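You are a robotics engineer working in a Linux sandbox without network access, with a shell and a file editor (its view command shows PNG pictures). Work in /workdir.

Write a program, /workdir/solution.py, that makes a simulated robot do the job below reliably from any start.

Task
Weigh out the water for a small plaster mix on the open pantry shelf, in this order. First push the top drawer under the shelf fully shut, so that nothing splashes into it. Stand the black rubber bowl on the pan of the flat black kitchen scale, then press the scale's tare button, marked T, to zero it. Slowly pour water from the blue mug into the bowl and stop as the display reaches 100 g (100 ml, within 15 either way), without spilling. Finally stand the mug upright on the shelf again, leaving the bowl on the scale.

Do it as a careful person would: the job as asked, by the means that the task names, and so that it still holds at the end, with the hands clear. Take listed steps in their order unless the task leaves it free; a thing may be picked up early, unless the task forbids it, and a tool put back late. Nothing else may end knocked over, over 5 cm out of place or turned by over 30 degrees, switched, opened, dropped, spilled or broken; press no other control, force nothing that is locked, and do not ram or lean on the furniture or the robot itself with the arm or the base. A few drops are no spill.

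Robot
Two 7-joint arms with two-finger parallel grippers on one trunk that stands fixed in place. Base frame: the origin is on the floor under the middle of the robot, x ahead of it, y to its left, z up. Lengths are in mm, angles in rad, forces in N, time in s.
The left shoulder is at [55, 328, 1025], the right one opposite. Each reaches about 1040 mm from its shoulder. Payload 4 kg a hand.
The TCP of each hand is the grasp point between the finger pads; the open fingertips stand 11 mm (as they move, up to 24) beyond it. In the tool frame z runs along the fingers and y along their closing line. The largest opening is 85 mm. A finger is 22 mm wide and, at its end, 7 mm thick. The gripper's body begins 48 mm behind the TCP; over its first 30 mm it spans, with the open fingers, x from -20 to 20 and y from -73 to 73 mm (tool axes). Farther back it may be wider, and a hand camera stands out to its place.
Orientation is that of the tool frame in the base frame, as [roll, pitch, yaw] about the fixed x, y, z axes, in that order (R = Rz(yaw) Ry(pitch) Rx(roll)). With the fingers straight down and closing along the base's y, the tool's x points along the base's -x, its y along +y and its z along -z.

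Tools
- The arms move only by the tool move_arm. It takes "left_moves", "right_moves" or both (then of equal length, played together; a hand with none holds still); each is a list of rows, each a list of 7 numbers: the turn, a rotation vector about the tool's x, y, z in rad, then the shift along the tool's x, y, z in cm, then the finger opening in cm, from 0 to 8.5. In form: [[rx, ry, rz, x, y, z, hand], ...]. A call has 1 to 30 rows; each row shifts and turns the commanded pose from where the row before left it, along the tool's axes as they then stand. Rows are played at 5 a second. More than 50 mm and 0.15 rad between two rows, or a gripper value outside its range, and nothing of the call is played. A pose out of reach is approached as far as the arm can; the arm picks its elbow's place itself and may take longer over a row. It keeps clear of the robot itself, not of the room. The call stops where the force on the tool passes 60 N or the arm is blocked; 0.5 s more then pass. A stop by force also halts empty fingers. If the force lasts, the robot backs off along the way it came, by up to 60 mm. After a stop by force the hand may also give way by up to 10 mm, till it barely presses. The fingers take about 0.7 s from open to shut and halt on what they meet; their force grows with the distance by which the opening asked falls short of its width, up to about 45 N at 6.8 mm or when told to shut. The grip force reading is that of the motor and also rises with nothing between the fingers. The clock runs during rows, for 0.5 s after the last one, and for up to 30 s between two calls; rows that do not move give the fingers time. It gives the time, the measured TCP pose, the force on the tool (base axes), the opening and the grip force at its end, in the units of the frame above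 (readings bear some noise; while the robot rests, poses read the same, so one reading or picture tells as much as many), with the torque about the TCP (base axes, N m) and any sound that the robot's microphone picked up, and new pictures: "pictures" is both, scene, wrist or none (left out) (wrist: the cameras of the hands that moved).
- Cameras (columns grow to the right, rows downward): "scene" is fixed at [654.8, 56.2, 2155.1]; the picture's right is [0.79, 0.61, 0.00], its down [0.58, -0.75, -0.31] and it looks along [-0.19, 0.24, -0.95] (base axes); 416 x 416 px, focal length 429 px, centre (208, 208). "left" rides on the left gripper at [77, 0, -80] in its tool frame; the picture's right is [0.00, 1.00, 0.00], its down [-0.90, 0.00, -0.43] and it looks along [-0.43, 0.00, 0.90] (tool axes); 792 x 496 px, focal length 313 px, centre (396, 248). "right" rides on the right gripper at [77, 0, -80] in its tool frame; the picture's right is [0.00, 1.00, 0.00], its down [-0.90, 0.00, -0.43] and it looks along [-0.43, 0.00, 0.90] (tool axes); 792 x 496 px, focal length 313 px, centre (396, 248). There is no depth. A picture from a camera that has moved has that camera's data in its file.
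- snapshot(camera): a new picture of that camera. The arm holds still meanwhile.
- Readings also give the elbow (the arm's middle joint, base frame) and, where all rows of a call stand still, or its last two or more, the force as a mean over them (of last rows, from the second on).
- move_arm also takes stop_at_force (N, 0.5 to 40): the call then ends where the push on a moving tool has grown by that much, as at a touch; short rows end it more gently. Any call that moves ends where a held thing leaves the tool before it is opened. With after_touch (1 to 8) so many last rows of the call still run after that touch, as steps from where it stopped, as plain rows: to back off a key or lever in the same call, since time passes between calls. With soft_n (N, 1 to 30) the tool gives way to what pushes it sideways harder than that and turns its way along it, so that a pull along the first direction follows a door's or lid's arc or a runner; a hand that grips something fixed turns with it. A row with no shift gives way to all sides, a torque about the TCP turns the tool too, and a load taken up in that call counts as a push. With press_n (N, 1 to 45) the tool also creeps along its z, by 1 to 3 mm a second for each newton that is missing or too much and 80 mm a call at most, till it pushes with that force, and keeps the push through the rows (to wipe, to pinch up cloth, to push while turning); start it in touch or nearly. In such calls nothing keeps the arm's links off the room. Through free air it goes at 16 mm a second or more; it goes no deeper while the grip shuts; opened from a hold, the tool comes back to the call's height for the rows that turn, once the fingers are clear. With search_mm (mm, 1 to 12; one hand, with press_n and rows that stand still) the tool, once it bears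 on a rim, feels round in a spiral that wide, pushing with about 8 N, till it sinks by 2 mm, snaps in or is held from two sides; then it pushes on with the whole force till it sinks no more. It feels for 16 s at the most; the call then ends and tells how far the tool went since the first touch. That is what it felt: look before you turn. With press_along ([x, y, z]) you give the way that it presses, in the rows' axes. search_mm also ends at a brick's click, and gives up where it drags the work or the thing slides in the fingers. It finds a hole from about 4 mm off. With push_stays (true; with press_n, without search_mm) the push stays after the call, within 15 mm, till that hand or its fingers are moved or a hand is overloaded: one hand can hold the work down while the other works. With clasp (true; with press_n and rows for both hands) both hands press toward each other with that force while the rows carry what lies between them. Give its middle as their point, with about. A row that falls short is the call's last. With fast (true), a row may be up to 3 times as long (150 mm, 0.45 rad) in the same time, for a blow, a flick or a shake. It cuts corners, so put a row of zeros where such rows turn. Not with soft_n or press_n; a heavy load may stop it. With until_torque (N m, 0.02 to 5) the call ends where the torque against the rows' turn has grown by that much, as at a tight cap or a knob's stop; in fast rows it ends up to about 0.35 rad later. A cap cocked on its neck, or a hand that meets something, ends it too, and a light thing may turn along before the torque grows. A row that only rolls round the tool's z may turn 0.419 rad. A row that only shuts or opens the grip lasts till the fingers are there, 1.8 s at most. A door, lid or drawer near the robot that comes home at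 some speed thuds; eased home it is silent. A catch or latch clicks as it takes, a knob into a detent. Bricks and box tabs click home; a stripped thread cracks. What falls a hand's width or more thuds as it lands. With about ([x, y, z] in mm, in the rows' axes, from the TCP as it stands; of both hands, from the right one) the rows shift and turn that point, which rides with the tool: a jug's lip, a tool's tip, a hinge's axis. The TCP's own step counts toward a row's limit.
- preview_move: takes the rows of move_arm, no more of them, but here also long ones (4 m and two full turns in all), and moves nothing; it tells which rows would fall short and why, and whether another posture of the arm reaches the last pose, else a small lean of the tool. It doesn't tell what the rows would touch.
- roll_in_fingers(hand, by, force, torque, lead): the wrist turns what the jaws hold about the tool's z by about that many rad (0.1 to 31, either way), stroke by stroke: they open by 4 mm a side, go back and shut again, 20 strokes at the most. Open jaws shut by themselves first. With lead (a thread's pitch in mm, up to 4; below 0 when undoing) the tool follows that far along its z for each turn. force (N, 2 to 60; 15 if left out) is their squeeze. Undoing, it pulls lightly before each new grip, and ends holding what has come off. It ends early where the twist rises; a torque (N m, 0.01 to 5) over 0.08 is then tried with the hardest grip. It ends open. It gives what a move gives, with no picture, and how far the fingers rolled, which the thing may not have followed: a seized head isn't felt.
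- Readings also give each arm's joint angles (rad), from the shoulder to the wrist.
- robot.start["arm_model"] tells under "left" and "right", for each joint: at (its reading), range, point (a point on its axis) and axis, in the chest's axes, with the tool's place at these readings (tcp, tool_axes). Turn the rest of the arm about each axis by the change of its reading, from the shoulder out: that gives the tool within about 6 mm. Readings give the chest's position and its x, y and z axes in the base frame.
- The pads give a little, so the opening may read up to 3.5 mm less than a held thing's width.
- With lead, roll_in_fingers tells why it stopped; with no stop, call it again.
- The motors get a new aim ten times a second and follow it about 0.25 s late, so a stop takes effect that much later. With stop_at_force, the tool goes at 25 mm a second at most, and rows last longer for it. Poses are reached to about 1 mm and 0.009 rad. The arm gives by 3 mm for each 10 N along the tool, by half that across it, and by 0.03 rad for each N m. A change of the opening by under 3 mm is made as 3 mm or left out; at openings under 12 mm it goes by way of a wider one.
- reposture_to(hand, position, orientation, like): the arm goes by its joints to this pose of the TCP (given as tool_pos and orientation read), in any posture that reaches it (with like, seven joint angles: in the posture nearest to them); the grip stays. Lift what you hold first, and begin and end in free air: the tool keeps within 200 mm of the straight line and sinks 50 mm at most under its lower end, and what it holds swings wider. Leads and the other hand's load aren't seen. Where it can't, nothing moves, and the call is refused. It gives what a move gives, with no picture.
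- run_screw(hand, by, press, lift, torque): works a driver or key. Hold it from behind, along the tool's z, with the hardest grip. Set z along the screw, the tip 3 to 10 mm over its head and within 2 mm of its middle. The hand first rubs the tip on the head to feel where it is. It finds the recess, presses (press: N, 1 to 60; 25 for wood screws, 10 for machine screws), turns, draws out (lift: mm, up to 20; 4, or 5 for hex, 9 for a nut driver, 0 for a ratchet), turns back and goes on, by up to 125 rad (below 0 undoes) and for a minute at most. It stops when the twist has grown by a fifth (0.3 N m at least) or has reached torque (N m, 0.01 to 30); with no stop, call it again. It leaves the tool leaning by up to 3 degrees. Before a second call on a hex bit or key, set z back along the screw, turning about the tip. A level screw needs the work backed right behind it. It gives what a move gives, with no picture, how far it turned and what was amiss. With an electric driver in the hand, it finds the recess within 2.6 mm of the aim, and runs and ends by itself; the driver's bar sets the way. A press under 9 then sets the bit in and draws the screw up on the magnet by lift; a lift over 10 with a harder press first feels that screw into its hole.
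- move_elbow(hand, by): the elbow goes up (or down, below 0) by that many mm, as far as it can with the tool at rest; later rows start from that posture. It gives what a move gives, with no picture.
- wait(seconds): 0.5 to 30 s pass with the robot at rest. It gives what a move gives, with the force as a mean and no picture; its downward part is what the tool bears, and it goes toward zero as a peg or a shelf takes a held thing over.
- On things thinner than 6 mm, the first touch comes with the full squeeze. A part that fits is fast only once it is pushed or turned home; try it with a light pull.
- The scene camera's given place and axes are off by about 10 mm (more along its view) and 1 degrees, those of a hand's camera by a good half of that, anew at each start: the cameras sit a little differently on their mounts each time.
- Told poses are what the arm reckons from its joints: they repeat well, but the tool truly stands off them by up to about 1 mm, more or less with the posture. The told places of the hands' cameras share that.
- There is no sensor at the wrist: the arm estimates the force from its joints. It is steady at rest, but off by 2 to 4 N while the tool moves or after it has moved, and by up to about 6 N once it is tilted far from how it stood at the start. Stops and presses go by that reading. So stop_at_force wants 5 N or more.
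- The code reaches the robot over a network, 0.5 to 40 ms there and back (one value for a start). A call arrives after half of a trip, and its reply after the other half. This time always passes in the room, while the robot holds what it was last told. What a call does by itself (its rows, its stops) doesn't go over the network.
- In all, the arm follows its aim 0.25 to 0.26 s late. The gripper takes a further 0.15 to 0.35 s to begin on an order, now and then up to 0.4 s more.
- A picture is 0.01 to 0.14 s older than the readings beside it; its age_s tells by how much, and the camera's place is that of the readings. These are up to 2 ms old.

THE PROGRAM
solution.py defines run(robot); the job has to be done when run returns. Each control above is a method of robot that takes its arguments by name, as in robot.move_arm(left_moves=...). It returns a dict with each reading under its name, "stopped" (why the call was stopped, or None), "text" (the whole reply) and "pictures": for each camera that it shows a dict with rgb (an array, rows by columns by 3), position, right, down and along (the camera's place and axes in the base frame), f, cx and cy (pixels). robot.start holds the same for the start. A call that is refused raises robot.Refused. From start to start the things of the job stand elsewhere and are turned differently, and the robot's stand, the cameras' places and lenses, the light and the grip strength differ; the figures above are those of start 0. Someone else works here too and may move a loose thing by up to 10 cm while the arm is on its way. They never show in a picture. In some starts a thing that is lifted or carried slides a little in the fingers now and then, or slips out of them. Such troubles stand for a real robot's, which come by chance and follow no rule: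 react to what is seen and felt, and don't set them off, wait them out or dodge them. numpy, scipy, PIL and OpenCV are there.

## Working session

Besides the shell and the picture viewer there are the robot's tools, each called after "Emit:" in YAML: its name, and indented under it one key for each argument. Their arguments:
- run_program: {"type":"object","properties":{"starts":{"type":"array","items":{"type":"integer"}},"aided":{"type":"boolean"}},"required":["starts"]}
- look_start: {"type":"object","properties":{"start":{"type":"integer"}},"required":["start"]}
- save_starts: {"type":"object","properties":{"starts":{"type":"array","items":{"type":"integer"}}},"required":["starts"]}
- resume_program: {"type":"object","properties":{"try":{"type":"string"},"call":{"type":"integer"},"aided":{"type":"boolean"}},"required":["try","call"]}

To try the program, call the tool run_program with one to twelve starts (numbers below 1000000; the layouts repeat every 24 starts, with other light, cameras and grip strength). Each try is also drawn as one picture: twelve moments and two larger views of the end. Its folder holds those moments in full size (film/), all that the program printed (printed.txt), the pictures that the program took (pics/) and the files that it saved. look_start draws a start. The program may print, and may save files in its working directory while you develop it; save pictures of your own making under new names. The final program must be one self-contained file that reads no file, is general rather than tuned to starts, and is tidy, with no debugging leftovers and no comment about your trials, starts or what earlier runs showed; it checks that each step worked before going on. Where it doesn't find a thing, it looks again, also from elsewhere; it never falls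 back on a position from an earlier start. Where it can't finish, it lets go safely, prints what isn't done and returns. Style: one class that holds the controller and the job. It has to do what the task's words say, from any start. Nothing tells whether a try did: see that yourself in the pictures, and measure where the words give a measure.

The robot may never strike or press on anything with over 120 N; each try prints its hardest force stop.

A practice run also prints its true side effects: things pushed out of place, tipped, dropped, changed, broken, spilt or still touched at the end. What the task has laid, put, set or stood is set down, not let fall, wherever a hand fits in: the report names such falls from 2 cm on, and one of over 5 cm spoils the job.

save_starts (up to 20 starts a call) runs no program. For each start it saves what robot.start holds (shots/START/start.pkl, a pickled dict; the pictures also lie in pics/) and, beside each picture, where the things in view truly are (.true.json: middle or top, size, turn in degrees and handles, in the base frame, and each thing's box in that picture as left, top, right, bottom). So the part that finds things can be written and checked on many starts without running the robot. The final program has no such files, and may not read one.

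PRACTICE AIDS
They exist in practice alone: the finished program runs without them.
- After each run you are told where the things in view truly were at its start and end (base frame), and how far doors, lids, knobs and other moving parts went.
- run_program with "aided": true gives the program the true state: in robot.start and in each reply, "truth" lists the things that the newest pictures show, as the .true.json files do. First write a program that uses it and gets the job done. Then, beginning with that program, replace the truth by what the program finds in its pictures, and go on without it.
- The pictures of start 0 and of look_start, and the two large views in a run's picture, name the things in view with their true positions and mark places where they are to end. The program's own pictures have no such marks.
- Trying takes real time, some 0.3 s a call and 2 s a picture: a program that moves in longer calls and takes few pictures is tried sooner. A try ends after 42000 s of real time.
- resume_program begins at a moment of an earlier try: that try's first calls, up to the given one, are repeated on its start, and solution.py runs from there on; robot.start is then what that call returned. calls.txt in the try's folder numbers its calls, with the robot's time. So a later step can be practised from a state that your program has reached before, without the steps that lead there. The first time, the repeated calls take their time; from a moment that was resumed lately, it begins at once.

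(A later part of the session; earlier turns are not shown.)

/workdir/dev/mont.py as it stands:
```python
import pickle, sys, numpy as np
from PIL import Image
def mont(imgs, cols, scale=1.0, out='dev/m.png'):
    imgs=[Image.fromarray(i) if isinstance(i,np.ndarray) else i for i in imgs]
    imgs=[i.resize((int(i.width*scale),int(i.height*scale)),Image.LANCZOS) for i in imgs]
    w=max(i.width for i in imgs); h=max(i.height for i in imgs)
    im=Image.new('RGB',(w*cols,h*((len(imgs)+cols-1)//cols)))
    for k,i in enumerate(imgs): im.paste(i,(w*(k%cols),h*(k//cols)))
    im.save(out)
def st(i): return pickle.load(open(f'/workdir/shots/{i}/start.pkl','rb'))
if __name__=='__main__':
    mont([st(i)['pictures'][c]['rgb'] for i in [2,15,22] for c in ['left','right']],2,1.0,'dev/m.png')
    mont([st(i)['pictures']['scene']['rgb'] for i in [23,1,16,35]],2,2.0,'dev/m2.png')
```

```bash
cd /workdir && cat dev/vis.py && cat dev/g2.py && cat dev/xlib.py && cat dev/pm.py && cat dev/e4.py
```

```text
import numpy as np, cv2, json, glob
from PIL import Image
from scipy.spatial.transform import Rotation as Rot
from scipy.optimize import least_squares
np.set_printoptions(precision=2, suppress=True, linewidth=200)
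def load(f):
    j=json.load(open(f[:-4]+'.json')); j['rgb']=np.array(Image.open(f).convert('RGB')); j['name']=f.split('/')[-1]; return j
def cam(p,m=np.zeros(6)):
    R=np.column_stack([p['right'],p['down'],p['along']]); u,_,vt=np.linalg.svd(R); R=u@vt
    return np.array(p['position'])+R@m[:3], R@Rot.from_rotvec(m[3:]).as_matrix()
def proj(p,P,m=np.zeros(6)):
    c,R=cam(p,m); Q=(np.asarray(P,float)-c)@R; return Q[...,:2]/Q[...,2:]*p['f']+[p['cx']-.5,p['cy']-.5]
def ray(p,uv,m=np.zeros(6)):
    c,R=cam(p,m); uv=np.asarray(uv,float); d=np.concatenate([(uv-[p['cx']-.5,p['cy']-.5])/p['f'],np.ones(uv.shape[:-1]+(1,))],-1)@R.T; return c,d
def onz(p,uv,z,m=np.zeros(6)):
    c,d=ray(p,uv,m); return c+d*((z-c[2])/d[...,2:])
def rect(p,O,U,V,ur,vr,res,m=np.zeros(6)):
    u=np.arange(ur[0],ur[1],res); v=np.arange(vr[1],vr[0],-res)
    P=O+u[None,:,None]*U+v[:,None,None]*V; uv=proj(p,P,m).astype(np.float32)
    return cv2.remap(p['rgb'],uv[...,0],uv[...,1],cv2.INTER_CUBIC)
def edges(p,img,P,T,L,m,pol=1):
    a=proj(p,P,m); t=proj(p,P+T*0.1,m)-a; t/=np.linalg.norm(t,axis=1,keepdims=True); n=np.stack([-t[:,1],t[:,0]],1)
    s=np.arange(-L,L+.01,.5); uv=(a[:,None,None]+n[:,None,None]*s[None,:,None,None]+t[:,None,None]*np.array([-1,0,1.])[None,None,:,None]).astype(np.float32)
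    v=cv2.remap(img,uv[...,0].reshape(len(P),-1),uv[...,1].reshape(len(P),-1),cv2.INTER_LINEAR,borderMode=cv2.BORDER_CONSTANT,borderValue=np.nan).reshape(len(P),len(s),3).mean(2)
    g=np.nan_to_num((v[:,2:]-v[:,:-2])); g=np.abs(g) if pol==0 else g*pol
    k=np.clip(g.argmax(1),1,g.shape[1]-2); i=np.arange(len(P)); y0,y1,y2=g[i,k-1],g[i,k],g[i,k+1]
    d=np.clip((y0-y2)/(2*(y0-2*y1+y2)-1e-9),-1,1)
    return a+n*(s[k+1]+d*.5)[:,None],n,y1
import sys; sys.path.insert(0,'dev')
from vis import *
from mont import mont
import pickle
d='runs/005_start2/pics/'
U=np.array([0,-1.,0]);V=np.array([1.,0,0]);W=np.array([0,0,1.]); S=np.array([710,166,1052.]); O=np.array([796,29,1034.])
def box(c,w,h,n=8,f=.75):
    t=np.linspace(-f,f,n); P=[];T=[]
    for a,b in [((1,0),(0,1)),((0,1),(-1,0)),((-1,0),(0,-1)),((0,-1),(1,0))]:
        a=np.array(a);b=np.array(b); P.append(c+(a+t[:,None]*b)*[w/2,h/2]); T.append(np.tile(b,(n,1)))
    return np.concatenate(P),np.concatenate(T)
B=np.array([U,V]); M={}
for h,fs,m0 in (('left',['004','006','007','008'],[-7.5,-2,0,0,0,0]),('right',['023','024','015','019'],[-4,1,0,0,0,0])):
    ps=[load(d+f'{f}_{h}.png') for f in fs]
    for p in ps: p['g']=cv2.GaussianBlur(p['rgb'].astype(np.float32).mean(2),(0,0),.6)
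    x=np.array([*m0,166,216,60,24,0]);x[:2]*=-1
    def model(x):
        P,T=box(np.array([0,-86]),x[8],x[9]); P2,T2=box(np.array([0,0]),x[6],x[7],12)
        return np.concatenate([S+P@B+[0,0,x[10]],S+P2@B]),np.concatenate([-T,T2])@B
    x[:2]=[-m0[0]*-1*-1,0]
    x[0]=m0[0]
    for L in (8,5,3,2):
        P,T=model(x); obs=[edges(p,p['g'],P,T,L,x[:6],1) for p in ps]
        def f(x):
            P,T=model(x); return np.concatenate([(((proj(p,P,x[:6])-e)*n).sum(1))[w>10] for p,(e,n,w) in zip(ps,obs)])
        r=least_squares(f,x,loss='cauchy',f_scale=.5,x_scale=[1,1,1,.01,.01,.01,1,1,1,1,1]); x=r.x
        print(h,x[:3],np.degrees(x[3:6]),x[6:],np.median(np.abs(r.fun)),len(r.fun))
    M[h]=x[:6]
pickle.dump(M,open('dev/m5.pkl','wb'))
ims=[rect(load(d+f),O,U,V,(-560,560),(-340,340),1.4,M[f[4:-4]]) for f in ['004_left.png','007_left.png','006_left.png','015_right.png','018_right.png','017_right.png']]
for im in ims:
    for u in (-500,500): cv2.line(im,(int((u+560)/1.4),0),(int((u+560)/1.4),30),(255,0,0))
    for v in (-260,260): cv2.line(im,(0,int((340-v)/1.4)),(100,int((340-v)/1.4)),(255,0,0))
mont(ims,2)
import numpy as np, pickle, time
from scipy.spatial.transform import Rotation as Rot
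np.set_printoptions(precision=3, suppress=True, linewidth=200)
def unit(v): v=np.asarray(v,float); return v/np.linalg.norm(v)
def axes(z,xh):
    z=unit(z); x=unit(np.asarray(xh,float)-z*np.dot(xh,z)); return np.column_stack([x,np.cross(z,x),z])
class X:
    def __init__(s,robot):
        s.r=robot; s.last=robot.start; s.grip={h:min(85,robot.start[h+'_grip_width']) for h in ('left','right')}; s.log=[]
        s.truth={}; s.note(robot.start)
    def note(s,o):
        s.last=o
        for t in o.get('truth',[]) or []: s.truth[t['name']]=t
        return o
    def shelf(s):
        sh=s.truth['pantry shelf']; a=np.radians(sh['yaw']); s.U=np.array([np.cos(a),np.sin(a),0]); s.V=np.array([-np.sin(a),np.cos(a),0]); s.W=np.array([0,0,1.]); s.O=np.array(sh['top']); s.S=np.column_stack([s.U,s.V,s.W])
    def P(s,u,v,w): return s.O+s.S@np.array([u,v,w],float)
    def L(s,p): return s.S.T@(np.asarray(p)-s.O)
    def D(s,az,el):
        a,e=np.radians(az),np.radians(el); return s.S@np.array([np.sin(a)*np.cos(e),np.cos(a)*np.cos(e),-np.sin(e)])
    def RR(s,az,el,roll=0):
        return axes(s.D(az,el),s.D(az,el-90))@Rot.from_rotvec([0,0,np.radians(roll)]).as_matrix()
    def pose(s,h): return np.array(s.last[h+'_tool_pos']),Rot.from_euler('xyz',s.last[h+'_orientation']).as_matrix()
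    def rows(s,h,way,step=40,turn=0.12,grip=None):
        p,R=s.pose(h); rows=[]; g=(s.grip[h] if grip is None else grip)/10
        for p1,R1 in way:
            rv=Rot.from_matrix(R.T@R1).as_rotvec(); d=p1-p
            n=int(max(1,np.ceil(np.linalg.norm(d)/step),np.ceil(np.linalg.norm(rv)/turn)))
            for k in range(n):
                rows.append([*(rv/n),*(R.T@d/n/10),g]); R=R@Rot.from_rotvec(rv/n).as_matrix()
            p=p1
        return [[float(a) for a in r] for r in rows]
    def go(s,h,p,R=None,step=40,turn=0.12,grip=None,show=True,**kw):
        if R is None: R=s.pose(h)[1]
        return s.path(h,[(np.asarray(p,float),R)],step,turn,grip,show,**kw)
    def path(s,h,way,step=40,turn=0.12,grip=None,show=True,**kw):
        if grip is not None: s.grip[h]=grip
        rows=s.rows(h,way,step,turn); p,R=way[-1]
        for i in range(0,len(rows),30):
            o=s.note(s.r.move_arm(**{h+'_moves':rows[i:i+30]},**kw))
            if o['stopped']: break
        if show: s.show(h,p,R)
        return o
    def show(s,h,p=None,R=None):
        o=s.last; a,B=s.pose(h)
        print(f"t={o['time']:.1f}",h,'at',s.L(a).round(1),'err',None if p is None else ((a-p).round(1),Rot.from_matrix(R.T@B).as_rotvec()),'F',o[h+'_ft_force'],o[h+'_ft_torque'],'w',o[h+'_grip_width'],o[h+'_grip_force'],'q',o[h+'_joint angles'],'stop',o['stopped'])
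    def fingers(s,h,g,**kw):
        s.grip[h]=g; o=s.note(s.r.move_arm(**{h+'_moves':[[0,0,0,0,0,0,g/10]]},**kw)); s.show(h); return o
    def snap(s,c):
        o=s.r.snapshot(camera=c)
        for t in o.get('truth',[]) or []: s.truth[t['name']]=t
        return o
    def fk(s,h,q):
        m=s.r.start['arm_model'][h]; q=np.atleast_2d(q); n=len(q)
        R=np.tile(np.eye(3),(n,1,1)); t=np.tile(np.array(s.r.start['chest position'],float),(n,1)); pts=[];axs=[]
        for j in range(7):
            a=unit(m['axis'][j]); c=np.array(m['point'][j])
            pts.append(R@c+t); axs.append(R@a)
            Rj=Rot.from_rotvec((q[:,j]-m['at'][j])[:,None]*a).as_matrix()
            t=t+np.einsum('nij,nj->ni',R,c-Rj@c); R=R@Rj
        p=R@np.array(m['tcp'])+t; T=R@np.array(m['tool_axes']).T
        pts=np.stack(pts,1); axs=np.stack(axs,1)
        J=np.concatenate([np.cross(axs,p[:,None]-pts)/300,axs],2).transpose(0,2,1)
        return p,T,J,pts
    def ik(s,h,p,R,q,it=40):
        lim=np.array(s.r.start['arm_model'][h]['range']); q=np.atleast_2d(q).astype(float).copy()
        for k in range(it):
            a,T,J,_=s.fk(h,q)
            e=np.concatenate([(p-a)/300,Rot.from_matrix(R@T.transpose(0,2,1)).as_rotvec()],1)
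            dq=np.einsum('nji,nj->ni',J,np.linalg.solve(J@J.transpose(0,2,1)+1e-3*np.eye(6),e[...,None])[...,0])
            dq*=np.minimum(1,0.4/(np.abs(dq).max(1,keepdims=True)+1e-9))
            q=np.clip(q+dq,lim[:,0],lim[:,1])
        return q,np.linalg.norm(e,axis=1)
    def best(s,h,p,R,near=None):
        rng=np.random.default_rng(0); sg=1 if h=='left' else -1
        q=rng.uniform([-1.2,0.1,-1.5,0.8,-2,-1.8,-2.5],[1.2,1.2,1.5,2.3,2,1.8,2.5],(200,7))
        q,e=s.ik(h,p,R,q); lim=np.array(s.r.start['arm_model'][h]['range'])
        mg=np.minimum(q-lim[:,0],lim[:,1]-q); _,_,J,pts=s.fk(h,q)
        c=(0.1/(mg+0.05)).sum(1)+100*e+0.1/(np.abs(q[:,5])+.05)+0.1/(np.abs(q[:,1])+.05)+(q[:,1]<0)*2-pts[:,3,2]/300+np.maximum(0,280-sg*pts[:,3,1])/100
        if near is not None: c+=0.3*np.abs(q-near).sum(1)
        i=np.argmin(c); return q[i],e[i]
    def jump(s,h,p,R,q=None):
        if q is None: q,e=s.best(h,p,R,np.array(s.last[h+'_joint angles']) if s.last[h+'_joint angles'][1]>0 else None)
        print('jump to',q)
        try: s.note(s.r.reposture_to(hand=h,position=[float(a) for a in p],orientation=[float(a) for a in Rot.from_matrix(R).as_euler('xyz')],like=[float(a) for a in q]))
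        except s.r.Refused as ex: print('REFUSED',ex)
        s.show(h,p,R)
import sys,glob; sys.path.insert(0,'/workdir/dev')
from mont import mont
from PIL import Image, ImageDraw
run=sys.argv[1]; d=sorted(glob.glob(f'/workdir/runs/{run}*'))[-1] if run!='last' else sorted(glob.glob('/workdir/runs/*'))[-1]
cols=int(sys.argv[2]); sc=float(sys.argv[3]); ims=[]
for a in sys.argv[4:]:
    for f in sorted(glob.glob(f'{d}/{a}.png' if '/' in a else f'{d}/pics/{a}*.png')):
        im=Image.open(f).convert('RGB'); ImageDraw.Draw(im).text((4,4),f.split('/')[-1],fill=(255,255,0)); ims.append(im)
mont(ims,cols,sc,'/workdir/dev/m.png'); print(len(ims))
def run(robot):
    x=X(robot); x.shelf()
    x.jump('left',x.P(-150,-300,250),x.RR(0,20)); x.jump('right',x.P(200,-350,250),x.RR(-30,30))
    # side view and top view of the left hand
    x.go('right',x.P(150,-420,170),x.RR(-90,-25+0),pictures='both')
    x.fingers('left',0); x.snap('right')
    x.go('left',x.P(-150,-300,250),x.RR(0,20,90)); x.snap('right')
    x.fingers('left',85); x.snap('right')
    x.fingers('left',40); x.snap('right')
    x.go('left',x.P(-300,-350,200),x.RR(0,40))
    x.go('right',x.P(200,-400,100),x.RR(-20,20),grip=0)
    x.go('right',x.P(150,-390,-78),x.RR(-20,15),pictures='both')
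    o=x.go('right',x.P(150,-300,-78),x.RR(-20,15),step=5,stop_at_force=6,pictures='both'); print(o['text'])
    for k in range(14):
        p,R=x.pose('right'); o=x.go('right',p+x.V*10,step=5,stop_at_force=40,pictures='wrist' if k%4==0 else 'none'); print(x.truth['top pantry drawer']['now'], [l for l in o['text'].split('\n') if 'sound' in l or 'hear' in l])
        if o['stopped']: break
    print(o['text']); x.snap('scene'); x.snap('right'); print(x.truth['top pantry drawer']['now'])
    x.go('right',x.P(150,-390,-78),pictures='wrist');  print(x.truth['top pantry drawer']['now'])
    x.go('right',x.P(150,-390,150),x.RR(-20,40),grip=40,pictures='wrist')
    b=np.array(x.truth['rubber bowl']['centre']); b[2]=1034; print(x.L(b))
    R=x.RR(-25,55); g=b+R[:,1]*55.5+[0,0,45]
    x.go('right',g-R[:,2]*70,R,pictures='both')
    x.go('right',g,R,step=10,stop_at_force=10,pictures='both')
    x.fingers('right',0,pictures='wrist')
    x.go('right',g+[0,0,45],step=10,pictures='both'); print(x.truth['rubber bowl'])
    x.note(robot.wait(seconds=1)); x.show('right')
    pan=np.array(x.truth['kitchen scale pan']['top']); g2=g-b+pan
    x.go('right',g2+[0,0,25],step=20,pictures='both'); print(x.truth['rubber bowl'])
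    o=x.go('right',g2-[0,0,10],step=3,stop_at_force=6,pictures='both'); print(x.truth['rubber bowl'],o['text'])
    x.fingers('right',40,pictures='wrist')
    x.go('right',g2-R[:,2]*80,R,pictures='both'); print(x.truth['rubber bowl'])
    t=np.array(x.truth['kitchen scale tare button']['handles'][0]); R=x.RR(-25,60)
    tip=R@np.array([-11,0,24.]); 
    x.go('right',t-tip+[0,0,120],R,grip=0,pictures='both')
    x.go('right',t-tip+[0,0,15],R,pictures='both')
    o=x.go('right',t-tip-[0,0,8],R,step=2,stop_at_force=10,pictures='both'); print(o['text'],x.truth['kitchen scale tare button'])
    x.go('right',t-tip+[0,0,15],R,pictures='wrist')
    x.go('right',x.P(20,-260,80),x.RR(-40,35),grip=85,pictures='both')
```

```bash
cd /workdir && time python3 dev/off1.py $(seq 0 23) 2>&1 | cut -c1-230
```

```text
===== 0 {'bay': array([-0.,  0.]), 'bowl': array([444., -74.]), 'mug': array([-106., -199.]), 'scale': array([106., -86.])}
park 7 [array([ 418.63,  538.3 , 1330.  ]), array([ 497.81, -577.6 , 1250.  ])] 0.3
  drawer left cost 2.0 (hand 0.6) n=405 veer 55 dip 15 z -81 [ 1.24  0.8   0.05  1.92 -2.07 -1.47  0.41] 0.2 
  drawer right cost 1.1 (hand 0.1) n=393 veer -19 dip 25 z -77 [ 1.05  0.73 -0.61  2.   -0.96 -1.09  0.7 ] 0.2 
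  bowl left cost 3.0 (hand 2.2) n=168 veer 3 dip 50 z 56 [-0.1   0.56 -0.51  0.96  0.46  1.   -0.49] 0.5 
  bowl right cost 5.5 (hand 4.3) n=9 veer 8 dip 30 z 54 [ 0.71  0.67  0.35  0.99 -0.8   0.58  0.82] 0.1 
  tare left cost 1.2 (hand 0.9) n=30 veer 15 dip 55 z 41 [-2.3  -0.03 -2.41  1.59  0.22  0.96 -0.42] 0.1 
  tare right cost 1.6 (hand 1.2) n=42 veer 0 dip 35 z 37 [ 1.    0.52  0.19  1.17 -0.22  0.51  0.16] 0.1 
  pour left cost 7.1 (hand 6.0) n=532 veer -36 dip 50 z 70 [-1.1  -0.29  0.19  1.87 -0.64  1.48  1.48] 2.1 lip -207 aside -40 veer -4 dip 46 z 129
  pour right cost 9.1 (hand 7.9) n=72 veer 30 dip 20 z 50 [ 0.35  1.01 -1.4   1.11  0.44  0.54  0.59] 0.5 lip -142 aside -85 veer 10 dip 11 z 151
===== 1 {'bay': array([0., 0.]), 'bowl': array([ 366., -196.]), 'mug': array([-224., -202.]), 'scale': array([ 90., -86.])}
park 9 [array([ 418.63,  538.3 , 1330.  ]), array([ 362.28, -627.88, 1330.  ])] 0.2
  drawer left cost 1.2 (hand 0.3) n=405 veer 26 dip 25 z -77 [ 0.5   0.74 -0.7   2.07 -1.17 -1.33  0.64] 0.2 
  drawer right cost 0.8 (hand 0.0) n=405 veer -33 dip 5 z -85 [ 1.11  0.95 -0.06  1.86 -1.18 -1.39  0.33] 0.2 
  bowl left cost 4.9 (hand 3.8) n=30 veer -8 dip 30 z 54 [ 0.61  0.66 -0.22  1.   -0.12  0.46  0.43] 0.2 
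  tare left cost 1.6 (hand 1.2) n=38 veer 0 dip 35 z 37 [ 0.56  0.51  0.1   1.18 -0.1   0.5   0.06] 0.1 
  tare right cost 1.3 (hand 1.0) n=42 veer 0 dip 45 z 39 [ 0.33  0.47 -0.03  1.12  0.02  0.77 -0.  ] 0.1 
  pour left cost 6.6 (hand 5.7) n=231 veer -12 dip 10 z 60 [-1.37  0.44 -1.47  2.08  0.21 -0.33  0.26] 0.9 lip 54 aside 70 veer -10 dip 22 z 140
  pour right cost 6.6 (hand 5.9) n=197 veer -6 dip 10 z 60 [ 1.06  0.59  0.4   1.38 -0.19 -0.18 -0.04] 0.9 lip 105 aside 70 veer 5 dip 22 z 140
===== 2 {'bay': array([0., 0.]), 'bowl': array([  35., -195.]), 'mug': array([-336., -178.]), 'scale': array([-139.,  -86.])}
park 9 [array([ 361.88,  624.88, 1330.  ]), array([ 362.18, -625.58, 1330.  ])] 0.2
  drawer left cost 1.4 (hand 0.5) n=405 veer 41 dip 25 z -77 [ 1.21  0.7  -0.32  1.91  1.53  1.32 -2.54] 0.2 
  drawer right cost 1.3 (hand 0.3) n=405 veer -41 dip 25 z -77 [ 0.9   0.85 -0.82  1.92  1.69  1.67 -2.54] 0.2 
  bowl left cost 1.2 (hand 1.0) n=126 veer 17 dip 59 z 57 [ 0.84  0.32  0.1   1.18  0.18  1.16 -0.19] 0.4 
  bowl right cost 3.3 (hand 1.9) n=4 veer 13 dip 50 z 56 [ 1.07  0.21  0.99  1.51 -0.64  0.96  0.58] 0.1 
  tare left cost 1.0 (hand 0.8) n=42 veer 0 dip 55 z 41 [ 0.42  0.2   0.06  1.39 -0.02  0.94  0.02] 0.1 
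  tare right cost 1.3 (hand 0.8) n=42 veer 0 dip 55 z 41 [ 0.74  0.49  0.15  0.98 -0.1   1.07  0.06] 0.1 
  pour left cost 6.2 (hand 5.5) n=311 veer 30 dip 30 z 70 [ 0.45  0.03 -0.14  1.91  1.17  1.06 -1.72] 1.4 lip 66 aside 55 veer 5 dip 40 z 133
  pour right cost 6.3 (hand 5.7) n=304 veer 0 dip 20 z 50 [ 0.87  0.49 -0.02  1.41  0.05  0.02 -0.04] 0.9 lip 98 aside 70 veer 5 dip 25 z 138
===== 3 {'bay': array([0., 0.]), 'bowl': array([378., -14.]), 'mug': array([-399.,  -42.]), 'scale': array([  -3., -169.])}
park 9 [array([ 408.45,  681.85, 1250.  ]), array([ 315.3 , -763.91, 1250.  ])] 0.2
  drawer left cost 1.5 (hand 0.6) n=374 veer 44 dip 25 z -77 [ 1.24  0.77 -0.33  1.73  1.51  1.35 -2.44] 0.2 
  drawer right cost 1.5 (hand 0.7) n=375 veer -45 dip 25 z -77 [ 1.14  0.83 -0.51  1.67  1.58  1.47 -2.41] 0.2 
  bowl right cost 1.6 (hand 1.1) n=152 veer -1 dip 59 z 57 [ 0.39  0.55  0.87  0.95 -0.56  1.28  0.5 ] 0.5 
  tare left cost 1.2 (hand 0.9) n=34 veer 0 dip 55 z 41 [ 0.02  0.45 -1.12  1.29  0.64  1.08 -0.43] 0.1 
  tare right cost 1.1 (hand 0.8) n=42 veer 0 dip 65 z 41 [ 0.67  0.19  0.25  1.32 -0.07  1.2   0.07] 0.1 
  pour left cost 5.7 (hand 4.9) n=448 veer 0 dip 20 z 50 [-0.49  0.08 -0.45  2.   -0.25 -0.15  0.27] 1.7 lip -71 aside -40 veer -7 dip 53 z 127
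  pour right cost 10.6 (hand 7.3) n=294 veer 0 dip 10 z 60 [ 0.7   0.72 -0.18  1.12 -0.57 -0.11  0.68] 1.0 lip 51 aside 40 veer 6 dip 50 z 135
===== 4 {'bay': array([0., 0.]), 'bowl': array([372., -21.]), 'mug': array([-80., -94.]), 'scale': array([192., -86.])}
park 8 [array([ 418.63,  538.3 , 1330.  ]), array([ 362.28, -627.88, 1330.  ])] 0.2
  drawer left cost 1.8 (hand 0.7) n=405 veer 41 dip 25 z -77 [ 1.12  0.75 -0.47  1.87  1.57  1.42 -2.53] 0.2 
  drawer right cost 1.1 (hand 0.1) n=405 veer -40 dip 25 z -77 [ 1.08  0.72 -0.51  1.96 -1.55 -1.43  0.56] 0.2 
  bowl left cost 6.9 (hand 4.5) n=38 veer -8 dip 30 z 54 [ 0.47  0.77 -0.59  0.87  0.4   0.54  0.13] 0.2 
  bowl right cost 1.7 (hand 1.3) n=129 veer -15 dip 59 z 57 [ 0.25  0.44  0.32  1.    0.01  1.2  -0.5 ] 0.4 
  tare left cost 1.5 (hand 1.0) n=32 veer 0 dip 45 z 39 [ 0.23  0.63 -1.04  1.12  0.88  0.94 -0.5 ] 0.1 
  tare right cost 1.0 (hand 0.8) n=39 veer 0 dip 55 z 41 [ 0.02  0.17 -0.31  1.43  0.09  0.93 -0.06] 0.1 
  pour left cost 9.9 (hand 8.6) n=22 veer 24 dip 40 z 70 [ 0.47  0.21 -0.17  1.55  0.84  0.87 -1.17] 0.3 lip 247 aside 70 veer -11 dip 28 z 137
  pour right cost 7.7 (hand 7.0) n=308 veer -6 dip 40 z 70 [ 0.77  0.42  0.1   1.25  0.13  0.61 -0.23] 1.1 lip -216 aside -55 veer -4 dip 39 z 133
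===== 5 {'bay': array([0., 0.]), 'bowl': array([ 74., -12.]), 'mug': array([-428.,  -17.]), 'scale': array([-122.,  -86.])}
park 9 [array([ 304.9 ,  761.41, 1250.  ]), array([ 315.3 , -763.91, 1250.  ])] 0.2
  drawer left cost 1.5 (hand 0.3) n=405 veer 36 dip 25 z -77 [ 0.97  0.7  -0.62  2.1  -1.51 -1.49  0.48] 0.2 
  drawer right cost 1.3 (hand 0.3) n=404 veer -41 dip 25 z -77 [ 0.96  0.81 -0.72  1.92 -1.49 -1.59  0.59] 0.2 
  bowl left cost 2.9 (hand 1.9) n=144 veer -3 dip 50 z 56 [ 0.3   0.62 -0.52  0.86  0.37  1.02  0.07] 0.4 
  bowl right cost 2.6 (hand 1.8) n=70 veer -12 dip 50 z 56 [ 0.87  0.56  0.68  0.97 -0.28  1.    0.09] 0.3 
  tare left cost 1.1 (hand 0.8) n=42 veer 0 dip 55 z 41 [-2.03 -0.38 -1.98  1.34 -0.6   1.07  0.45] 0.1 
  tare right cost 1.2 (hand 0.8) n=42 veer 0 dip 55 z 41 [ 0.67  0.46  0.05  1.02 -0.04  1.05  0.03] 0.1 
  pour left cost 7.1 (hand 6.4) n=284 veer 0 dip 20 z 50 [-0.24  0.14 -0.08  1.92 -0.07 -0.14  0.08] 1.1 lip 100 aside 40 veer -8 dip 53 z 127
===== 6 {'bay': array([0., 0.]), 'bowl': array([232., -75.]), 'mug': array([-203.,  155.]), 'scale': array([-3., 44.])}
park 10 [array([ 408.55,  685.45, 1330.  ]), array([ 315.3 , -763.91, 1250.  ])] 0.2
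  drawer left cost 1.6 (hand 0.3) n=405 veer 36 dip 25 z -77 [ 0.97  0.7  -0.62  2.1  -1.51 -1.48  0.48] 0.2 
  drawer right cost 1.3 (hand 0.3) n=404 veer -41 dip 25 z -77 [ 0.96  0.81 -0.72  1.92 -1.49 -1.59  0.59] 0.2 
  bowl left cost 3.2 (hand 2.6) n=92 veer 6 dip 40 z 55 [ 0.38  0.59 -0.6   1.05  0.74  0.78 -0.7 ] 0.4 
  tare left cost 1.5 (hand 1.0) n=38 veer 0 dip 45 z 39 [-2.2  -0.73 -1.9   1.01 -1.09  1.1   0.55] 0.1 
  tare right cost 1.3 (hand 1.0) n=42 veer 0 dip 45 z 39 [ 0.76  0.49  0.63  1.14 -0.5   0.83  0.31] 0.1 
  pour left cost 7.2 (hand 6.5) n=147 veer -12 dip 20 z 50 [-0.5   0.69 -0.85  1.3   0.59  0.15 -0.08] 0.7 lip 131 aside 70 veer 5 dip 25 z 138
===== 7 {'bay': array([0., 0.]), 'bowl': array([ 370., -193.]), 'mug': array([-410.,  -16.]), 'scale': array([ 31., -86.])}
park 9 [array([ 428.63,  537.9 , 1330.  ]), array([ 362.18, -625.58, 1330.  ])] 0.2
  drawer left cost 1.5 (hand 0.7) n=405 veer 42 dip 25 z -77 [ 1.12  0.75 -0.48  1.87  1.57  1.42 -2.52] 0.2 
  drawer right cost 1.0 (hand 0.1) n=404 veer -40 dip 25 z -77 [ 1.31  0.66 -0.16  1.96  1.5   1.22 -2.57] 0.2 
  bowl left cost 2.8 (hand 2.4) n=158 veer 6 dip 40 z 55 [ 0.92  0.46  0.13  1.17  0.08  0.64 -0.33] 0.5 
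  bowl right cost 2.2 (hand 1.3) n=33 veer -17 dip 59 z 57 [ 0.94  0.1   0.68  1.48  0.16  1.1  -0.22] 0.2 
  tare left cost 1.1 (hand 0.8) n=36 veer 0 dip 55 z 41 [ 0.96  0.36  0.67  1.23 -0.36  1.03  0.24] 0.1 
  tare right cost 1.1 (hand 0.8) n=42 veer 0 dip 55 z 41 [ 0.78  0.32  0.4   1.25 -0.2   0.99  0.14] 0.1 
  pour left cost 5.7 (hand 5.0) n=431 veer 0 dip 20 z 50 [-0.03  0.15  0.21  1.91  0.22 -0.14 -0.24] 1.5 lip -59 aside -40 veer 8 dip 53 z 127
===== 8 {'bay': array([0., 0.]), 'bowl': array([330., 109.]), 'mug': array([-186.,   97.]), 'scale': array([141., -86.])}
park 10 [array([ 408.45,  685.35, 1330.  ]), array([ 362.18, -625.58, 1330.  ])] 0.2
  drawer left cost 1.7 (hand 0.7) n=405 veer 41 dip 25 z -77 [ 1.11  0.75 -0.48  1.87  1.57  1.43 -2.53] 0.2 
  drawer right cost 1.0 (hand 0.1) n=402 veer -40 dip 25 z -77 [ 1.31  0.66 -0.17  1.96  1.5   1.22 -2.57] 0.2 
  bowl right cost 3.1 (hand 2.5) n=139 veer -6 dip 40 z 55 [ 0.48  0.58  0.78  1.1  -0.54  0.73  0.04] 0.4 
  tare left cost 1.4 (hand 0.9) n=35 veer 0 dip 55 z 41 [ 0.27  0.65 -0.97  0.93  0.74  1.2  -0.35] 0.1 
  tare right cost 1.1 (hand 0.8) n=40 veer 0 dip 55 z 41 [ 0.91  0.22  0.72  1.41 -0.26  0.96  0.2 ] 0.1 
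  pour left cost 10.1 (hand 8.3) n=84 veer 6 dip 40 z 70 [-0.14  0.56 -0.54  1.11  0.69  0.75 -0.55] 0.6 lip -86 aside 55 veer -11 dip 39 z 133
===== 9 {'bay': array([0., 0.]), 'bowl': array([ 376., -175.]), 'mug': array([ 10., -34.]), 'scale': array([191., -86.])}
park 8 [array([ 304.8 ,  761.51, 1250.  ]), array([ 351.88, -625.28, 1330.  ])] 0.2
  drawer left cost 1.5 (hand 0.3) n=404 veer 36 dip 25 z -77 [ 0.97  0.7  -0.62  2.1  -1.51 -1.49  0.48] 0.2 
  drawer right cost 1.3 (hand 0.3) n=404 veer -40 dip 25 z -77 [ 0.96  0.81 -0.72  1.92 -1.49 -1.59  0.59] 0.2 
  bowl left cost 4.0 (hand 2.8) n=77 veer -6 dip 40 z 55 [ 0.57  0.72 -0.81  0.9   0.65  0.81 -0.04] 0.3 
  bowl right cost 1.6 (hand 1.2) n=94 veer 14 dip 59 z 57 [-1.13  0.2  -1.27  1.48  0.1   1.07  0.41] 0.3 
  tare left cost 1.6 (hand 1.0) n=32 veer 0 dip 45 z 39 [ 0.35  0.71 -1.02  0.97  0.91  0.99 -0.45] 0.0 
  tare right cost 1.1 (hand 0.8) n=42 veer 0 dip 55 z 41 [-0.52  0.22 -0.91  1.45  0.31  0.95 -0.23] 0.1 
  pour left cost 11.4 (hand 9.0) n=24 veer 24 dip 40 z 70 [ 0.71  0.44  0.04  1.22  0.67  0.86 -0.97] 0.3 lip 237 aside 70 veer -11 dip 28 z 137
  pour right cost 8.0 (hand 7.1) n=444 veer -18 dip 40 z 70 [ 0.52  0.44 -0.24  1.23  0.75  0.82 -0.9 ] 1.3 lip 230 aside 55 veer 4 dip 39 z 133
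===== 10 {'bay': array([0., 0.]), 'bowl': array([ 310., -182.]), 'mug': array([-407.,   20.]), 'scale': array([-3., 15.])}
park 8 [array([ 362.18,  625.48, 1330.  ]), array([ 351.88, -625.38, 1330.  ])] 0.2
  drawer left cost 1.4 (hand 0.3) n=404 veer 37 dip 25 z -77 [ 0.97  0.7  -0.62  2.1  -1.51 -1.48  0.48] 0.2 
  drawer right cost 1.3 (hand 0.3) n=405 veer -40 dip 25 z -77 [ 0.96  0.81 -0.72  1.92 -1.49 -1.59  0.59] 0.2 
  bowl left cost 2.8 (hand 2.4) n=120 veer 6 dip 40 z 55 [ 1.05  0.47  0.4   1.18 -0.16  0.64 -0.17] 0.5 
  tare left cost 1.2 (hand 1.0) n=38 veer 0 dip 45 z 39 [ 0.33  0.47 -0.28  1.14  0.22  0.77 -0.13] 0.1 
  tare right cost 1.3 (hand 1.0) n=42 veer 0 dip 45 z 39 [ 0.14  0.44 -0.49  1.22  0.37  0.76 -0.24] 0.1 
  pour left cost 10.3 (hand 8.7) n=28 veer 0 dip 40 z 70 [ 0.13  0.32  0.38  1.42 -0.28  0.56  0.21] 0.3 lip 91 aside -70 veer 11 dip 28 z 137
===== 11 {'bay': array([0., 0.]), 'bowl': array([320., -24.]), 'mug': array([-324., -154.]), 'scale': array([133., -86.])}
park 8 [array([ 304.9 ,  761.31, 1250.  ]), array([ 351.88, -625.38, 1330.  ])] 0.2
  drawer left cost 1.5 (hand 0.3) n=404 veer 36 dip 25 z -77 [ 0.97  0.7  -0.62  2.1  -1.51 -1.48  0.48] 0.2 
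  drawer right cost 1.3 (hand 0.3) n=404 veer -40 dip 25 z -77 [ 0.96  0.81 -0.72  1.92 -1.49 -1.59  0.59] 0.2 
  bowl left cost 6.4 (hand 4.3) n=38 veer -8 dip 30 z 54 [ 0.46  0.77 -0.61  0.89  0.42  0.53  0.12] 0.2 
  bowl right cost 1.7 (hand 1.1) n=133 veer 1 dip 59 z 57 [ 0.15  0.45  0.35  0.99 -0.22  1.19 -0.09] 0.4 
  tare left cost 1.4 (hand 1.0) n=32 veer 0 dip 45 z 39 [ 0.2   0.62 -1.05  1.14  0.88  0.93 -0.51] 0.1 
  tare right cost 1.1 (hand 0.8) n=42 veer 0 dip 55 z 41 [-0.12  0.2  -0.52  1.42  0.17  0.94 -0.13] 0.1 
  pour left cost 9.1 (hand 8.0) n=48 veer 0 dip 40 z 70 [-0.48 -0.11 -0.39  1.88 -0.15  0.49  0.14] 0.4 lip -97 aside 70 veer -11 dip 28 z 137
===== 12 {'bay': array([0., 0.]), 'bowl': array([245., -67.]), 'mug': array([-428.,   72.]), 'scale': array([-165.,  -86.])}
park 8 [array([ 408.45,  681.75, 1330.  ]), array([ 418.75, -682.25, 1330.  ])] 0.2
  drawer left cost 1.2 (hand 0.1) n=405 veer 33 dip 25 z -77 [ 0.92  0.66 -0.49  2.1  -1.43 -1.34  0.51] 0.2 
  drawer right cost 1.4 (hand 0.5) n=405 veer -39 dip 25 z -77 [ 1.23  0.69 -0.13  1.87 -1.59 -1.15  0.65] 0.2 
  bowl left cost 5.4 (hand 4.0) n=35 veer -8 dip 30 z 54 [ 0.4   0.75 -0.66  0.95  0.49  0.51  0.06] 0.2 
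  bowl right cost 5.8 (hand 2.7) n=22 veer -12 dip 50 z 56 [ 0.88  0.5   1.07  1.21 -0.47  0.96  0.22] 0.2 
  tare left cost 1.1 (hand 0.8) n=42 veer 0 dip 55 z 41 [-0.16  0.48 -0.96  1.18  0.6   1.09 -0.37] 0.1 
  tare right cost 1.4 (hand 1.0) n=42 veer 0 dip 45 z 39 [ 0.68  0.42  0.14  1.19 -0.11  0.75  0.08] 0.1 
  pour left cost 9.3 (hand 7.7) n=115 veer 30 dip 20 z 50 [ 0.84  0.95  1.43  1.18 -0.43  0.54 -0.56] 0.7 lip -117 aside -40 veer 24 dip 53 z 127
===== 13 {'bay': array([0., 0.]), 'bowl': array([ 266., -141.]), 'mug': array([-288., -112.]), 'scale': array([  -3., -179.])}
park 9 [array([ 418.63,  538.3 , 1330.  ]), array([ 362.18, -625.58, 1330.  ])] 0.2
  drawer left cost 2.1 (hand 0.9) n=322 veer 52 dip 25 z -77 [ 1.15  0.76 -0.41  1.81 -1.78 -1.52  0.57] 0.2 
  drawer right cost 1.5 (hand 0.7) n=322 veer -47 dip 15 z -81 [ 1.35  0.94 -0.25  1.55  1.59  1.48 -2.46] 0.2 
  bowl left cost 2.3 (hand 1.6) n=166 veer -3 dip 50 z 56 [ 0.38  0.61 -0.83  0.98  0.6   1.02 -0.07] 0.4 
  bowl right cost 1.3 (hand 1.0) n=98 veer -17 dip 59 z 57 [ 0.86  0.27  0.55  1.28  0.02  1.12 -0.1 ] 0.4 
  tare left cost 1.1 (hand 0.8) n=36 veer 0 dip 55 z 41 [-0.37  0.28 -1.25  1.49  0.46  0.99 -0.36] 0.1 
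  tare right cost 1.1 (hand 0.8) n=42 veer 0 dip 55 z 41 [ 0.9   0.16  0.32  1.44 -0.1   0.94  0.08] 0.1 
  pour left cost 5.7 (hand 5.2) n=353 veer -36 dip 20 z 50 [-1.44  1.21 -2.05  1.76  1.    0.72  0.1 ] 1.2 lip 84 aside 40 veer -23 dip 53 z 127
  pour right cost 13.3 (hand 9.0) n=33 veer -24 dip 20 z 50 [ 1.23  0.74  0.27  0.97  0.94  0.6  -1.26] 0.3 lip 61 aside -40 veer -35 dip 53 z 127
===== 14 {'bay': array([0., 0.]), 'bowl': array([151., -18.]), 'mug': array([-220.,   52.]), 'scale': array([-71., -86.])}
park 8 [array([ 408.45,  681.85, 1250.  ]), array([ 418.85, -684.45, 1250.  ])] 0.2
  drawer left cost 1.3 (hand 0.3) n=405 veer 34 dip 25 z -77 [ 0.95  0.67 -0.46  2.07 -1.44 -1.32  0.53] 0.2 
  drawer right cost 1.0 (hand 0.1) n=405 veer -34 dip 25 z -77 [ 0.96  0.66 -0.44  2.09 -1.44 -1.31  0.52] 0.2 
  bowl left cost 4.1 (hand 3.5) n=100 veer -8 dip 30 z 54 [ 0.1   0.68 -0.84  1.15  0.74  0.47 -0.15] 0.4 
  bowl right cost 2.7 (hand 2.4) n=84 veer -10 dip 40 z 55 [ 0.58  0.43  0.24  1.22  0.14  0.64 -0.16] 0.3 
  tare left cost 1.2 (hand 0.8) n=40 veer 0 dip 55 z 41 [-0.06  0.53 -0.95  1.11  0.64  1.12 -0.37] 0.1 
  tare right cost 1.1 (hand 0.8) n=42 veer 0 dip 55 z 41 [ 0.62  0.49  0.15  0.96 -0.11  1.08  0.07] 0.1 
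  pour left cost 5.9 (hand 5.3) n=356 veer -6 dip 20 z 60 [-0.32  0.44 -0.49  1.55  0.05 -0.02  0.16] 1.1 lip -73 aside -55 veer -5 dip 39 z 134
===== 15 {'bay': array([0., 0.]), 'bowl': array([220., 155.]), 'mug': array([-193.,  103.]), 'scale': array([-3., 97.])}
park 8 [array([ 428.83,  538.2 , 1250.  ]), array([ 418.63, -541.8 , 1330.  ])] 0.2
  drawer left cost 0.9 (hand 0.0) n=394 veer 18 dip 15 z -81 [ 1.09  0.86 -0.49  1.94 -0.73 -1.22  0.55] 0.2 
  drawer right cost 1.9 (hand 0.7) n=405 veer -51 dip 25 z -77 [ 1.07  0.65  0.03  1.97 -2.02 -1.31  0.53] 0.2 
  bowl right cost 1.7 (hand 1.2) n=130 veer 1 dip 59 z 57 [-1.22  0.58 -0.79  0.91  0.53  1.26 -0.46] 0.4 
  tare right cost 1.1 (hand 0.8) n=42 veer 0 dip 55 z 41 [-1.26  0.37 -1.11  1.36  0.54  1.03 -0.37] 0.1 
  pour right cost 8.2 (hand 7.4) n=198 veer -6 dip 40 z 70 [-0.36  0.41 -0.3   1.3   0.46  0.63 -0.46] 0.8 lip -196 aside -55 veer -4 dip 39 z 133
===== 16 {'bay': array([0., 0.]), 'bowl': array([393., -43.]), 'mug': array([-48.,  -6.]), 'scale': array([183., -86.])}
park 8 [array([ 304.9 ,  761.21, 1250.  ]), array([ 351.88, -625.18, 1330.  ])] 0.2
  drawer left cost 1.5 (hand 0.3) n=404 veer 36 dip 25 z -77 [ 0.97  0.7  -0.62  2.1  -1.51 -1.48  0.48] 0.2 
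  drawer right cost 1.3 (hand 0.3) n=404 veer -40 dip 25 z -77 [ 0.96  0.81 -0.72  1.92 -1.49 -1.59  0.59] 0.2 
  bowl right cost 1.5 (hand 1.1) n=136 veer -1 dip 59 z 57 [-0.02  0.4  -0.09  1.06  0.06  1.15  0.17] 0.4 
  tare left cost 1.5 (hand 1.0) n=32 veer 0 dip 45 z 39 [ 0.31  0.73 -1.13  1.    1.01  1.03 -0.5 ] 0.1 
  tare right cost 1.1 (hand 0.8) n=42 veer 0 dip 55 z 41 [-0.14  0.16 -0.42  1.46  0.11  0.93 -0.09] 0.1 
  pour left cost 10.7 (hand 8.8) n=48 veer -24 dip 40 z 70 [-0.41  0.61 -0.95  1.18  0.13  0.76  0.47] 0.4 lip -96 aside 70 veer -11 dip 28 z 137
  pour right cost 7.8 (hand 7.1) n=131 veer 18 dip 20 z 60 [-0.36  0.69 -1.1   1.46  0.33  0.15  0.3 ] 0.8 lip -116 aside -40 veer 9 dip 53 z 127
===== 17 {'bay': array([0., 0.]), 'bowl': array([ 382., -194.]), 'mug': array([-405., -139.]), 'scale': array([  -3., -133.])}
park 9 [array([ 408.45,  681.85, 1250.  ]), array([ 362.18, -625.68, 1330.  ])] 0.2
  drawer left cost 1.4 (hand 0.1) n=405 veer 35 dip 25 z -77 [ 0.94  0.7  -0.66  2.13 -1.5  -1.51  0.46] 0.2 
  drawer right cost 1.4 (hand 0.7) n=405 veer -45 dip 25 z -77 [ 1.25  0.79 -0.32  1.68  1.5   1.35 -2.41] 0.2 
  bowl left cost 4.5 (hand 3.6) n=74 veer -8 dip 30 z 54 [ 0.48  0.81 -1.06  1.05  1.02  0.6  -0.25] 0.4 
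  bowl right cost 1.3 (hand 1.0) n=91 veer -17 dip 59 z 57 [ 0.98  0.13  0.99  1.47  0.08  1.09 -0.15] 0.4 
  tare left cost 1.2 (hand 0.9) n=36 veer 0 dip 55 z 41 [ 0.01  0.64 -1.37  1.19  0.95  1.24 -0.56] 0.1 
  tare right cost 1.1 (hand 0.8) n=42 veer 0 dip 55 z 41 [ 0.97  0.14  0.61  1.49 -0.15  0.93  0.13] 0.1 
  pour left cost 6.5 (hand 5.7) n=406 veer 54 dip 20 z 70 [-1.98 -0.65 -2.1   1.42  0.71  1.11 -1.61] 1.5 lip -89 aside -55 veer -5 dip 39 z 134
  pour right cost 6.5 (hand 5.3) n=367 veer 0 dip 20 z 50 [ 0.84  0.58 -0.04  1.25  0.13  0.09 -0.1 ] 1.2 lip -83 aside -40 veer -7 dip 53 z 127
===== 18 {'bay': array([0., 0.]), 'bowl': array([177., -75.]), 'mug': array([-445.,    7.]), 'scale': array([-92., -86.])}
park 10 [array([ 408.55,  685.45, 1250.  ]), array([ 315.3 , -763.91, 1250.  ])] 0.2
  drawer left cost 1.4 (hand 0.1) n=404 veer 36 dip 25 z -77 [ 0.94  0.7  -0.66  2.13 -1.5  -1.5   0.46] 0.2 
  drawer right cost 1.4 (hand 0.5) n=405 veer -42 dip 25 z -77 [ 1.19  0.72 -0.37  1.89 -1.6  -1.35  0.61] 0.2 
  bowl left cost 3.2 (hand 2.5) n=145 veer -6 dip 40 z 55 [ 0.28  0.65 -0.87  1.06  0.67  0.76 -0.1 ] 0.4 
  bowl right cost 1.8 (hand 1.5) n=74 veer -13 dip 50 z 56 [ 0.66  0.26  0.35  1.36  0.14  0.86 -0.17] 0.3 
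  tare left cost 1.1 (hand 0.8) n=38 veer 0 dip 55 z 41 [-0.07  0.45 -0.99  1.23  0.59  1.07 -0.37] 0.1 
  tare right cost 1.1 (hand 0.8) n=42 veer 0 dip 55 z 41 [ 0.56  0.34  0.02  1.2  -0.02  0.99  0.02] 0.1 
  pour left cost 8.9 (hand 7.8) n=210 veer 36 dip 40 z 70 [ 0.19  0.52 -0.09  1.09  0.85  1.13 -1.23] 0.9 lip 215 aside 55 veer 4 dip 39 z 133
===== 19 {'bay': array([0., 0.]), 'bowl': array([ 317., -140.]), 'mug': array([-180.,   14.]), 'scale': array([112., -86.])}
park 9 [array([ 304.9 ,  761.31, 1250.  ]), array([ 315.3 , -763.81, 1250.  ])] 0.2
  drawer left cost 1.5 (hand 0.3) n=405 veer 36 dip 25 z -77 [ 0.97  0.7  -0.62  2.1  -1.51 -1.49  0.48] 0.2 
  drawer right cost 1.3 (hand 0.3) n=404 veer -41 dip 25 z -77 [ 0.96  0.81 -0.72  1.92 -1.49 -1.59  0.59] 0.2 
  bowl left cost 3.3 (hand 2.6) n=140 veer -6 dip 40 z 55 [ 0.48  0.65 -0.75  1.    0.57  0.75 -0.03] 0.4 
  bowl right cost 1.3 (hand 1.0) n=93 veer -17 dip 59 z 57 [ 0.72  0.23  0.56  1.33  0.05  1.11 -0.12] 0.4 
  tare left cost 1.4 (hand 1.0) n=34 veer 0 dip 45 z 39 [ 0.12  0.63 -1.17  1.2   0.97  0.96 -0.57] 0.1 
  tare right cost 1.0 (hand 0.8) n=42 veer 0 dip 55 z 41 [ 0.72  0.18  0.51  1.43 -0.17  0.94  0.13] 0.1 
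  pour left cost 8.2 (hand 7.5) n=105 veer -24 dip 20 z 60 [-0.98  0.71 -1.34  1.61  0.07  0.21  0.67] 0.8 lip 136 aside 55 veer -25 dip 39 z 134
===== 20 {'bay': array([0., 0.]), 'bowl': array([338., -31.]), 'mug': array([-380.,   51.]), 'scale': array([-60., -86.])}
park 9 [array([ 418.63,  538.3 , 1330.  ]), array([ 418.85, -684.45, 1250.  ])] 0.2
  drawer left cost 1.7 (hand 0.7) n=405 veer 38 dip 25 z -77 [ 1.07  0.74 -0.39  1.84  1.63  1.31 -2.48] 0.2 
  drawer right cost 0.9 (hand 0.0) n=405 veer -37 dip 15 z -81 [ 1.18  0.81 -0.25  1.96 -1.41 -1.41  0.43] 0.2 
  bowl left cost 8.1 (hand 4.9) n=14 veer 8 dip 30 z 54 [-2.12 -0.92 -1.95  0.81 -1.11  0.75  0.15] 0.1 
  bowl right cost 3.0 (hand 2.4) n=52 veer -10 dip 40 z 55 [ 0.98  0.51  1.18  1.38 -0.65  0.69  0.39] 0.3 
  tare left cost 1.2 (hand 0.9) n=42 veer 15 dip 55 z 41 [-2.15 -0.5  -2.15  1.13 -0.41  1.09 -0.  ] 0.1 
  tare right cost 1.3 (hand 1.0) n=42 veer 0 dip 45 z 39 [ 0.68  0.41  0.16  1.21 -0.13  0.75  0.09] 0.1 
  pour left cost 11.1 (hand 8.6) n=66 veer 42 dip 20 z 50 [ 0.51  0.82  0.57  0.87  0.77  1.   -1.38] 0.5 lip -141 aside -40 veer 40 dip 53 z 127
===== 21 {'bay': array([0., 0.]), 'bowl': array([ 117., -152.]), 'mug': array([-383.,   38.]), 'scale': array([-185.,  -86.])}
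park 8 [array([ 418.45,  681.45, 1330.  ]), array([ 418.75, -682.25, 1330.  ])] 0.2
  drawer left cost 1.3 (hand 0.3) n=405 veer 34 dip 25 z -77 [ 0.8   0.74 -0.7   2.06 -1.39 -1.48  0.55] 0.2 
  drawer right cost 1.2 (hand 0.1) n=405 veer -34 dip 25 z -77 [ 0.96  0.66 -0.44  2.08 -1.44 -1.31  0.52] 0.2 
  bowl left cost 1.9 (hand 1.5) n=140 veer 3 dip 50 z 56 [ 0.51  0.42 -0.04  1.13  0.09  0.9  -0.29] 0.4 
  tare left cost 1.1 (hand 0.8) n=42 veer 0 dip 55 z 41 [ 0.61  0.29  0.48  1.29 -0.22  0.98  0.16] 0.1 
  tare right cost 1.4 (hand 1.0) n=42 veer 0 dip 45 z 39 [ 0.92  0.55  0.51  1.03 -0.43  0.85  0.24] 0.1 
  pour left cost 8.6 (hand 7.3) n=126 veer -6 dip 40 z 70 [ 0.12  0.5   0.51  1.17 -0.65  0.73  0.54] 0.7 lip -215 aside -55 veer -4 dip 39 z 133
===== 22 {'bay': array([0., 0.]), 'bowl': array([ 204., -102.]), 'mug': array([-343., -186.]), 'scale': array([  -3., -179.])}
park 8 [array([ 418.63,  538.3 , 1330.  ]), array([ 418.63, -538.4 , 1330.  ])] 0.3
  drawer left cost 1.8 (hand 0.6) n=317 veer 47 dip 15 z -81 [ 1.21  0.99 -0.49  1.56 -1.43 -1.64  0.68] 0.2 
  drawer right cost 1.8 (hand 0.7) n=321 veer -41 dip 25 z -77 [ 1.09  0.77 -0.53  1.85  1.59  1.46 -2.52] 0.2 
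  bowl left cost 4.0 (hand 2.8) n=120 veer -6 dip 40 z 55 [ 0.63  0.63 -0.32  0.92  0.14  0.74  0.21] 0.4 
  bowl right cost 1.3 (hand 0.9) n=152 veer 16 dip 59 z 57 [-0.54  0.38 -0.66  1.17  0.11  1.15  0.01] 0.4 
  tare left cost 1.4 (hand 0.9) n=32 veer 15 dip 55 z 41 [ 0.38  0.48 -0.92  1.16  0.79  1.2  -0.75] 0.1 
  tare right cost 1.1 (hand 0.8) n=42 veer 0 dip 65 z 41 [-1.81 -0.34 -1.74  1.38 -0.51  1.3   0.43] 0.1 
  pour left cost 6.3 (hand 5.2) n=401 veer 36 dip 20 z 60 [ 0.13  0.22 -0.9   1.91  1.43  1.47 -2.03] 1.5 lip -63 aside -40 veer 24 dip 53 z 127
  pour right cost 5.9 (hand 5.1) n=469 veer 18 dip 20 z 50 [-0.07  0.61 -1.05  1.54 -0.24  0.12  0.81] 1.4 lip 52 aside 40 veer 22 dip 53 z 131
===== 23 {'bay': array([-0.,  0.]), 'bowl': array([ 369., -168.]), 'mug': array([-241.,   72.]), 'scale': array([105., -85.])}
park 7 [array([ 498.21,  578.8 , 1330.  ]), array([ 497.81, -577.6 , 1250.  ])] 0.2
  drawer left cost 1.6 (hand 0.6) n=405 veer 55 dip 15 z -81 [ 1.24  0.8   0.05  1.92 -2.07 -1.47  0.41] 0.2 
  drawer right cost 1.2 (hand 0.1) n=393 veer -19 dip 25 z -77 [ 1.05  0.73 -0.61  2.   -0.96 -1.09  0.7 ] 0.2 
  bowl left cost 1.3 (hand 1.0) n=168 veer -1 dip 59 z 57 [ 0.25  0.36  0.17  1.12 -0.1   1.14 -0.14] 0.4 
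  bowl right cost 4.8 (hand 3.7) n=21 veer -8 dip 30 z 54 [ 1.3   0.5   0.8   1.39 -0.56  0.36  0.37] 0.1 
  tare left cost 1.1 (hand 0.9) n=30 veer 15 dip 55 z 41 [ 0.23  0.01  0.03  1.61  0.29  0.98 -0.53] 0.1 
  tare right cost 1.6 (hand 1.2) n=42 veer 0 dip 35 z 37 [ 1.13  0.53  0.44  1.18 -0.49  0.54  0.33] 0.1 
  pour left cost 6.4 (hand 5.3) n=350 veer -30 dip 20 z 50 [-0.43  0.16  1.22  2.   -1.49  1.27  1.98] 1.3 lip 82 aside 40 veer -37 dip 53 z 127
real	1m6.029s
user	1m4.138s
sys	0m1.108s
```

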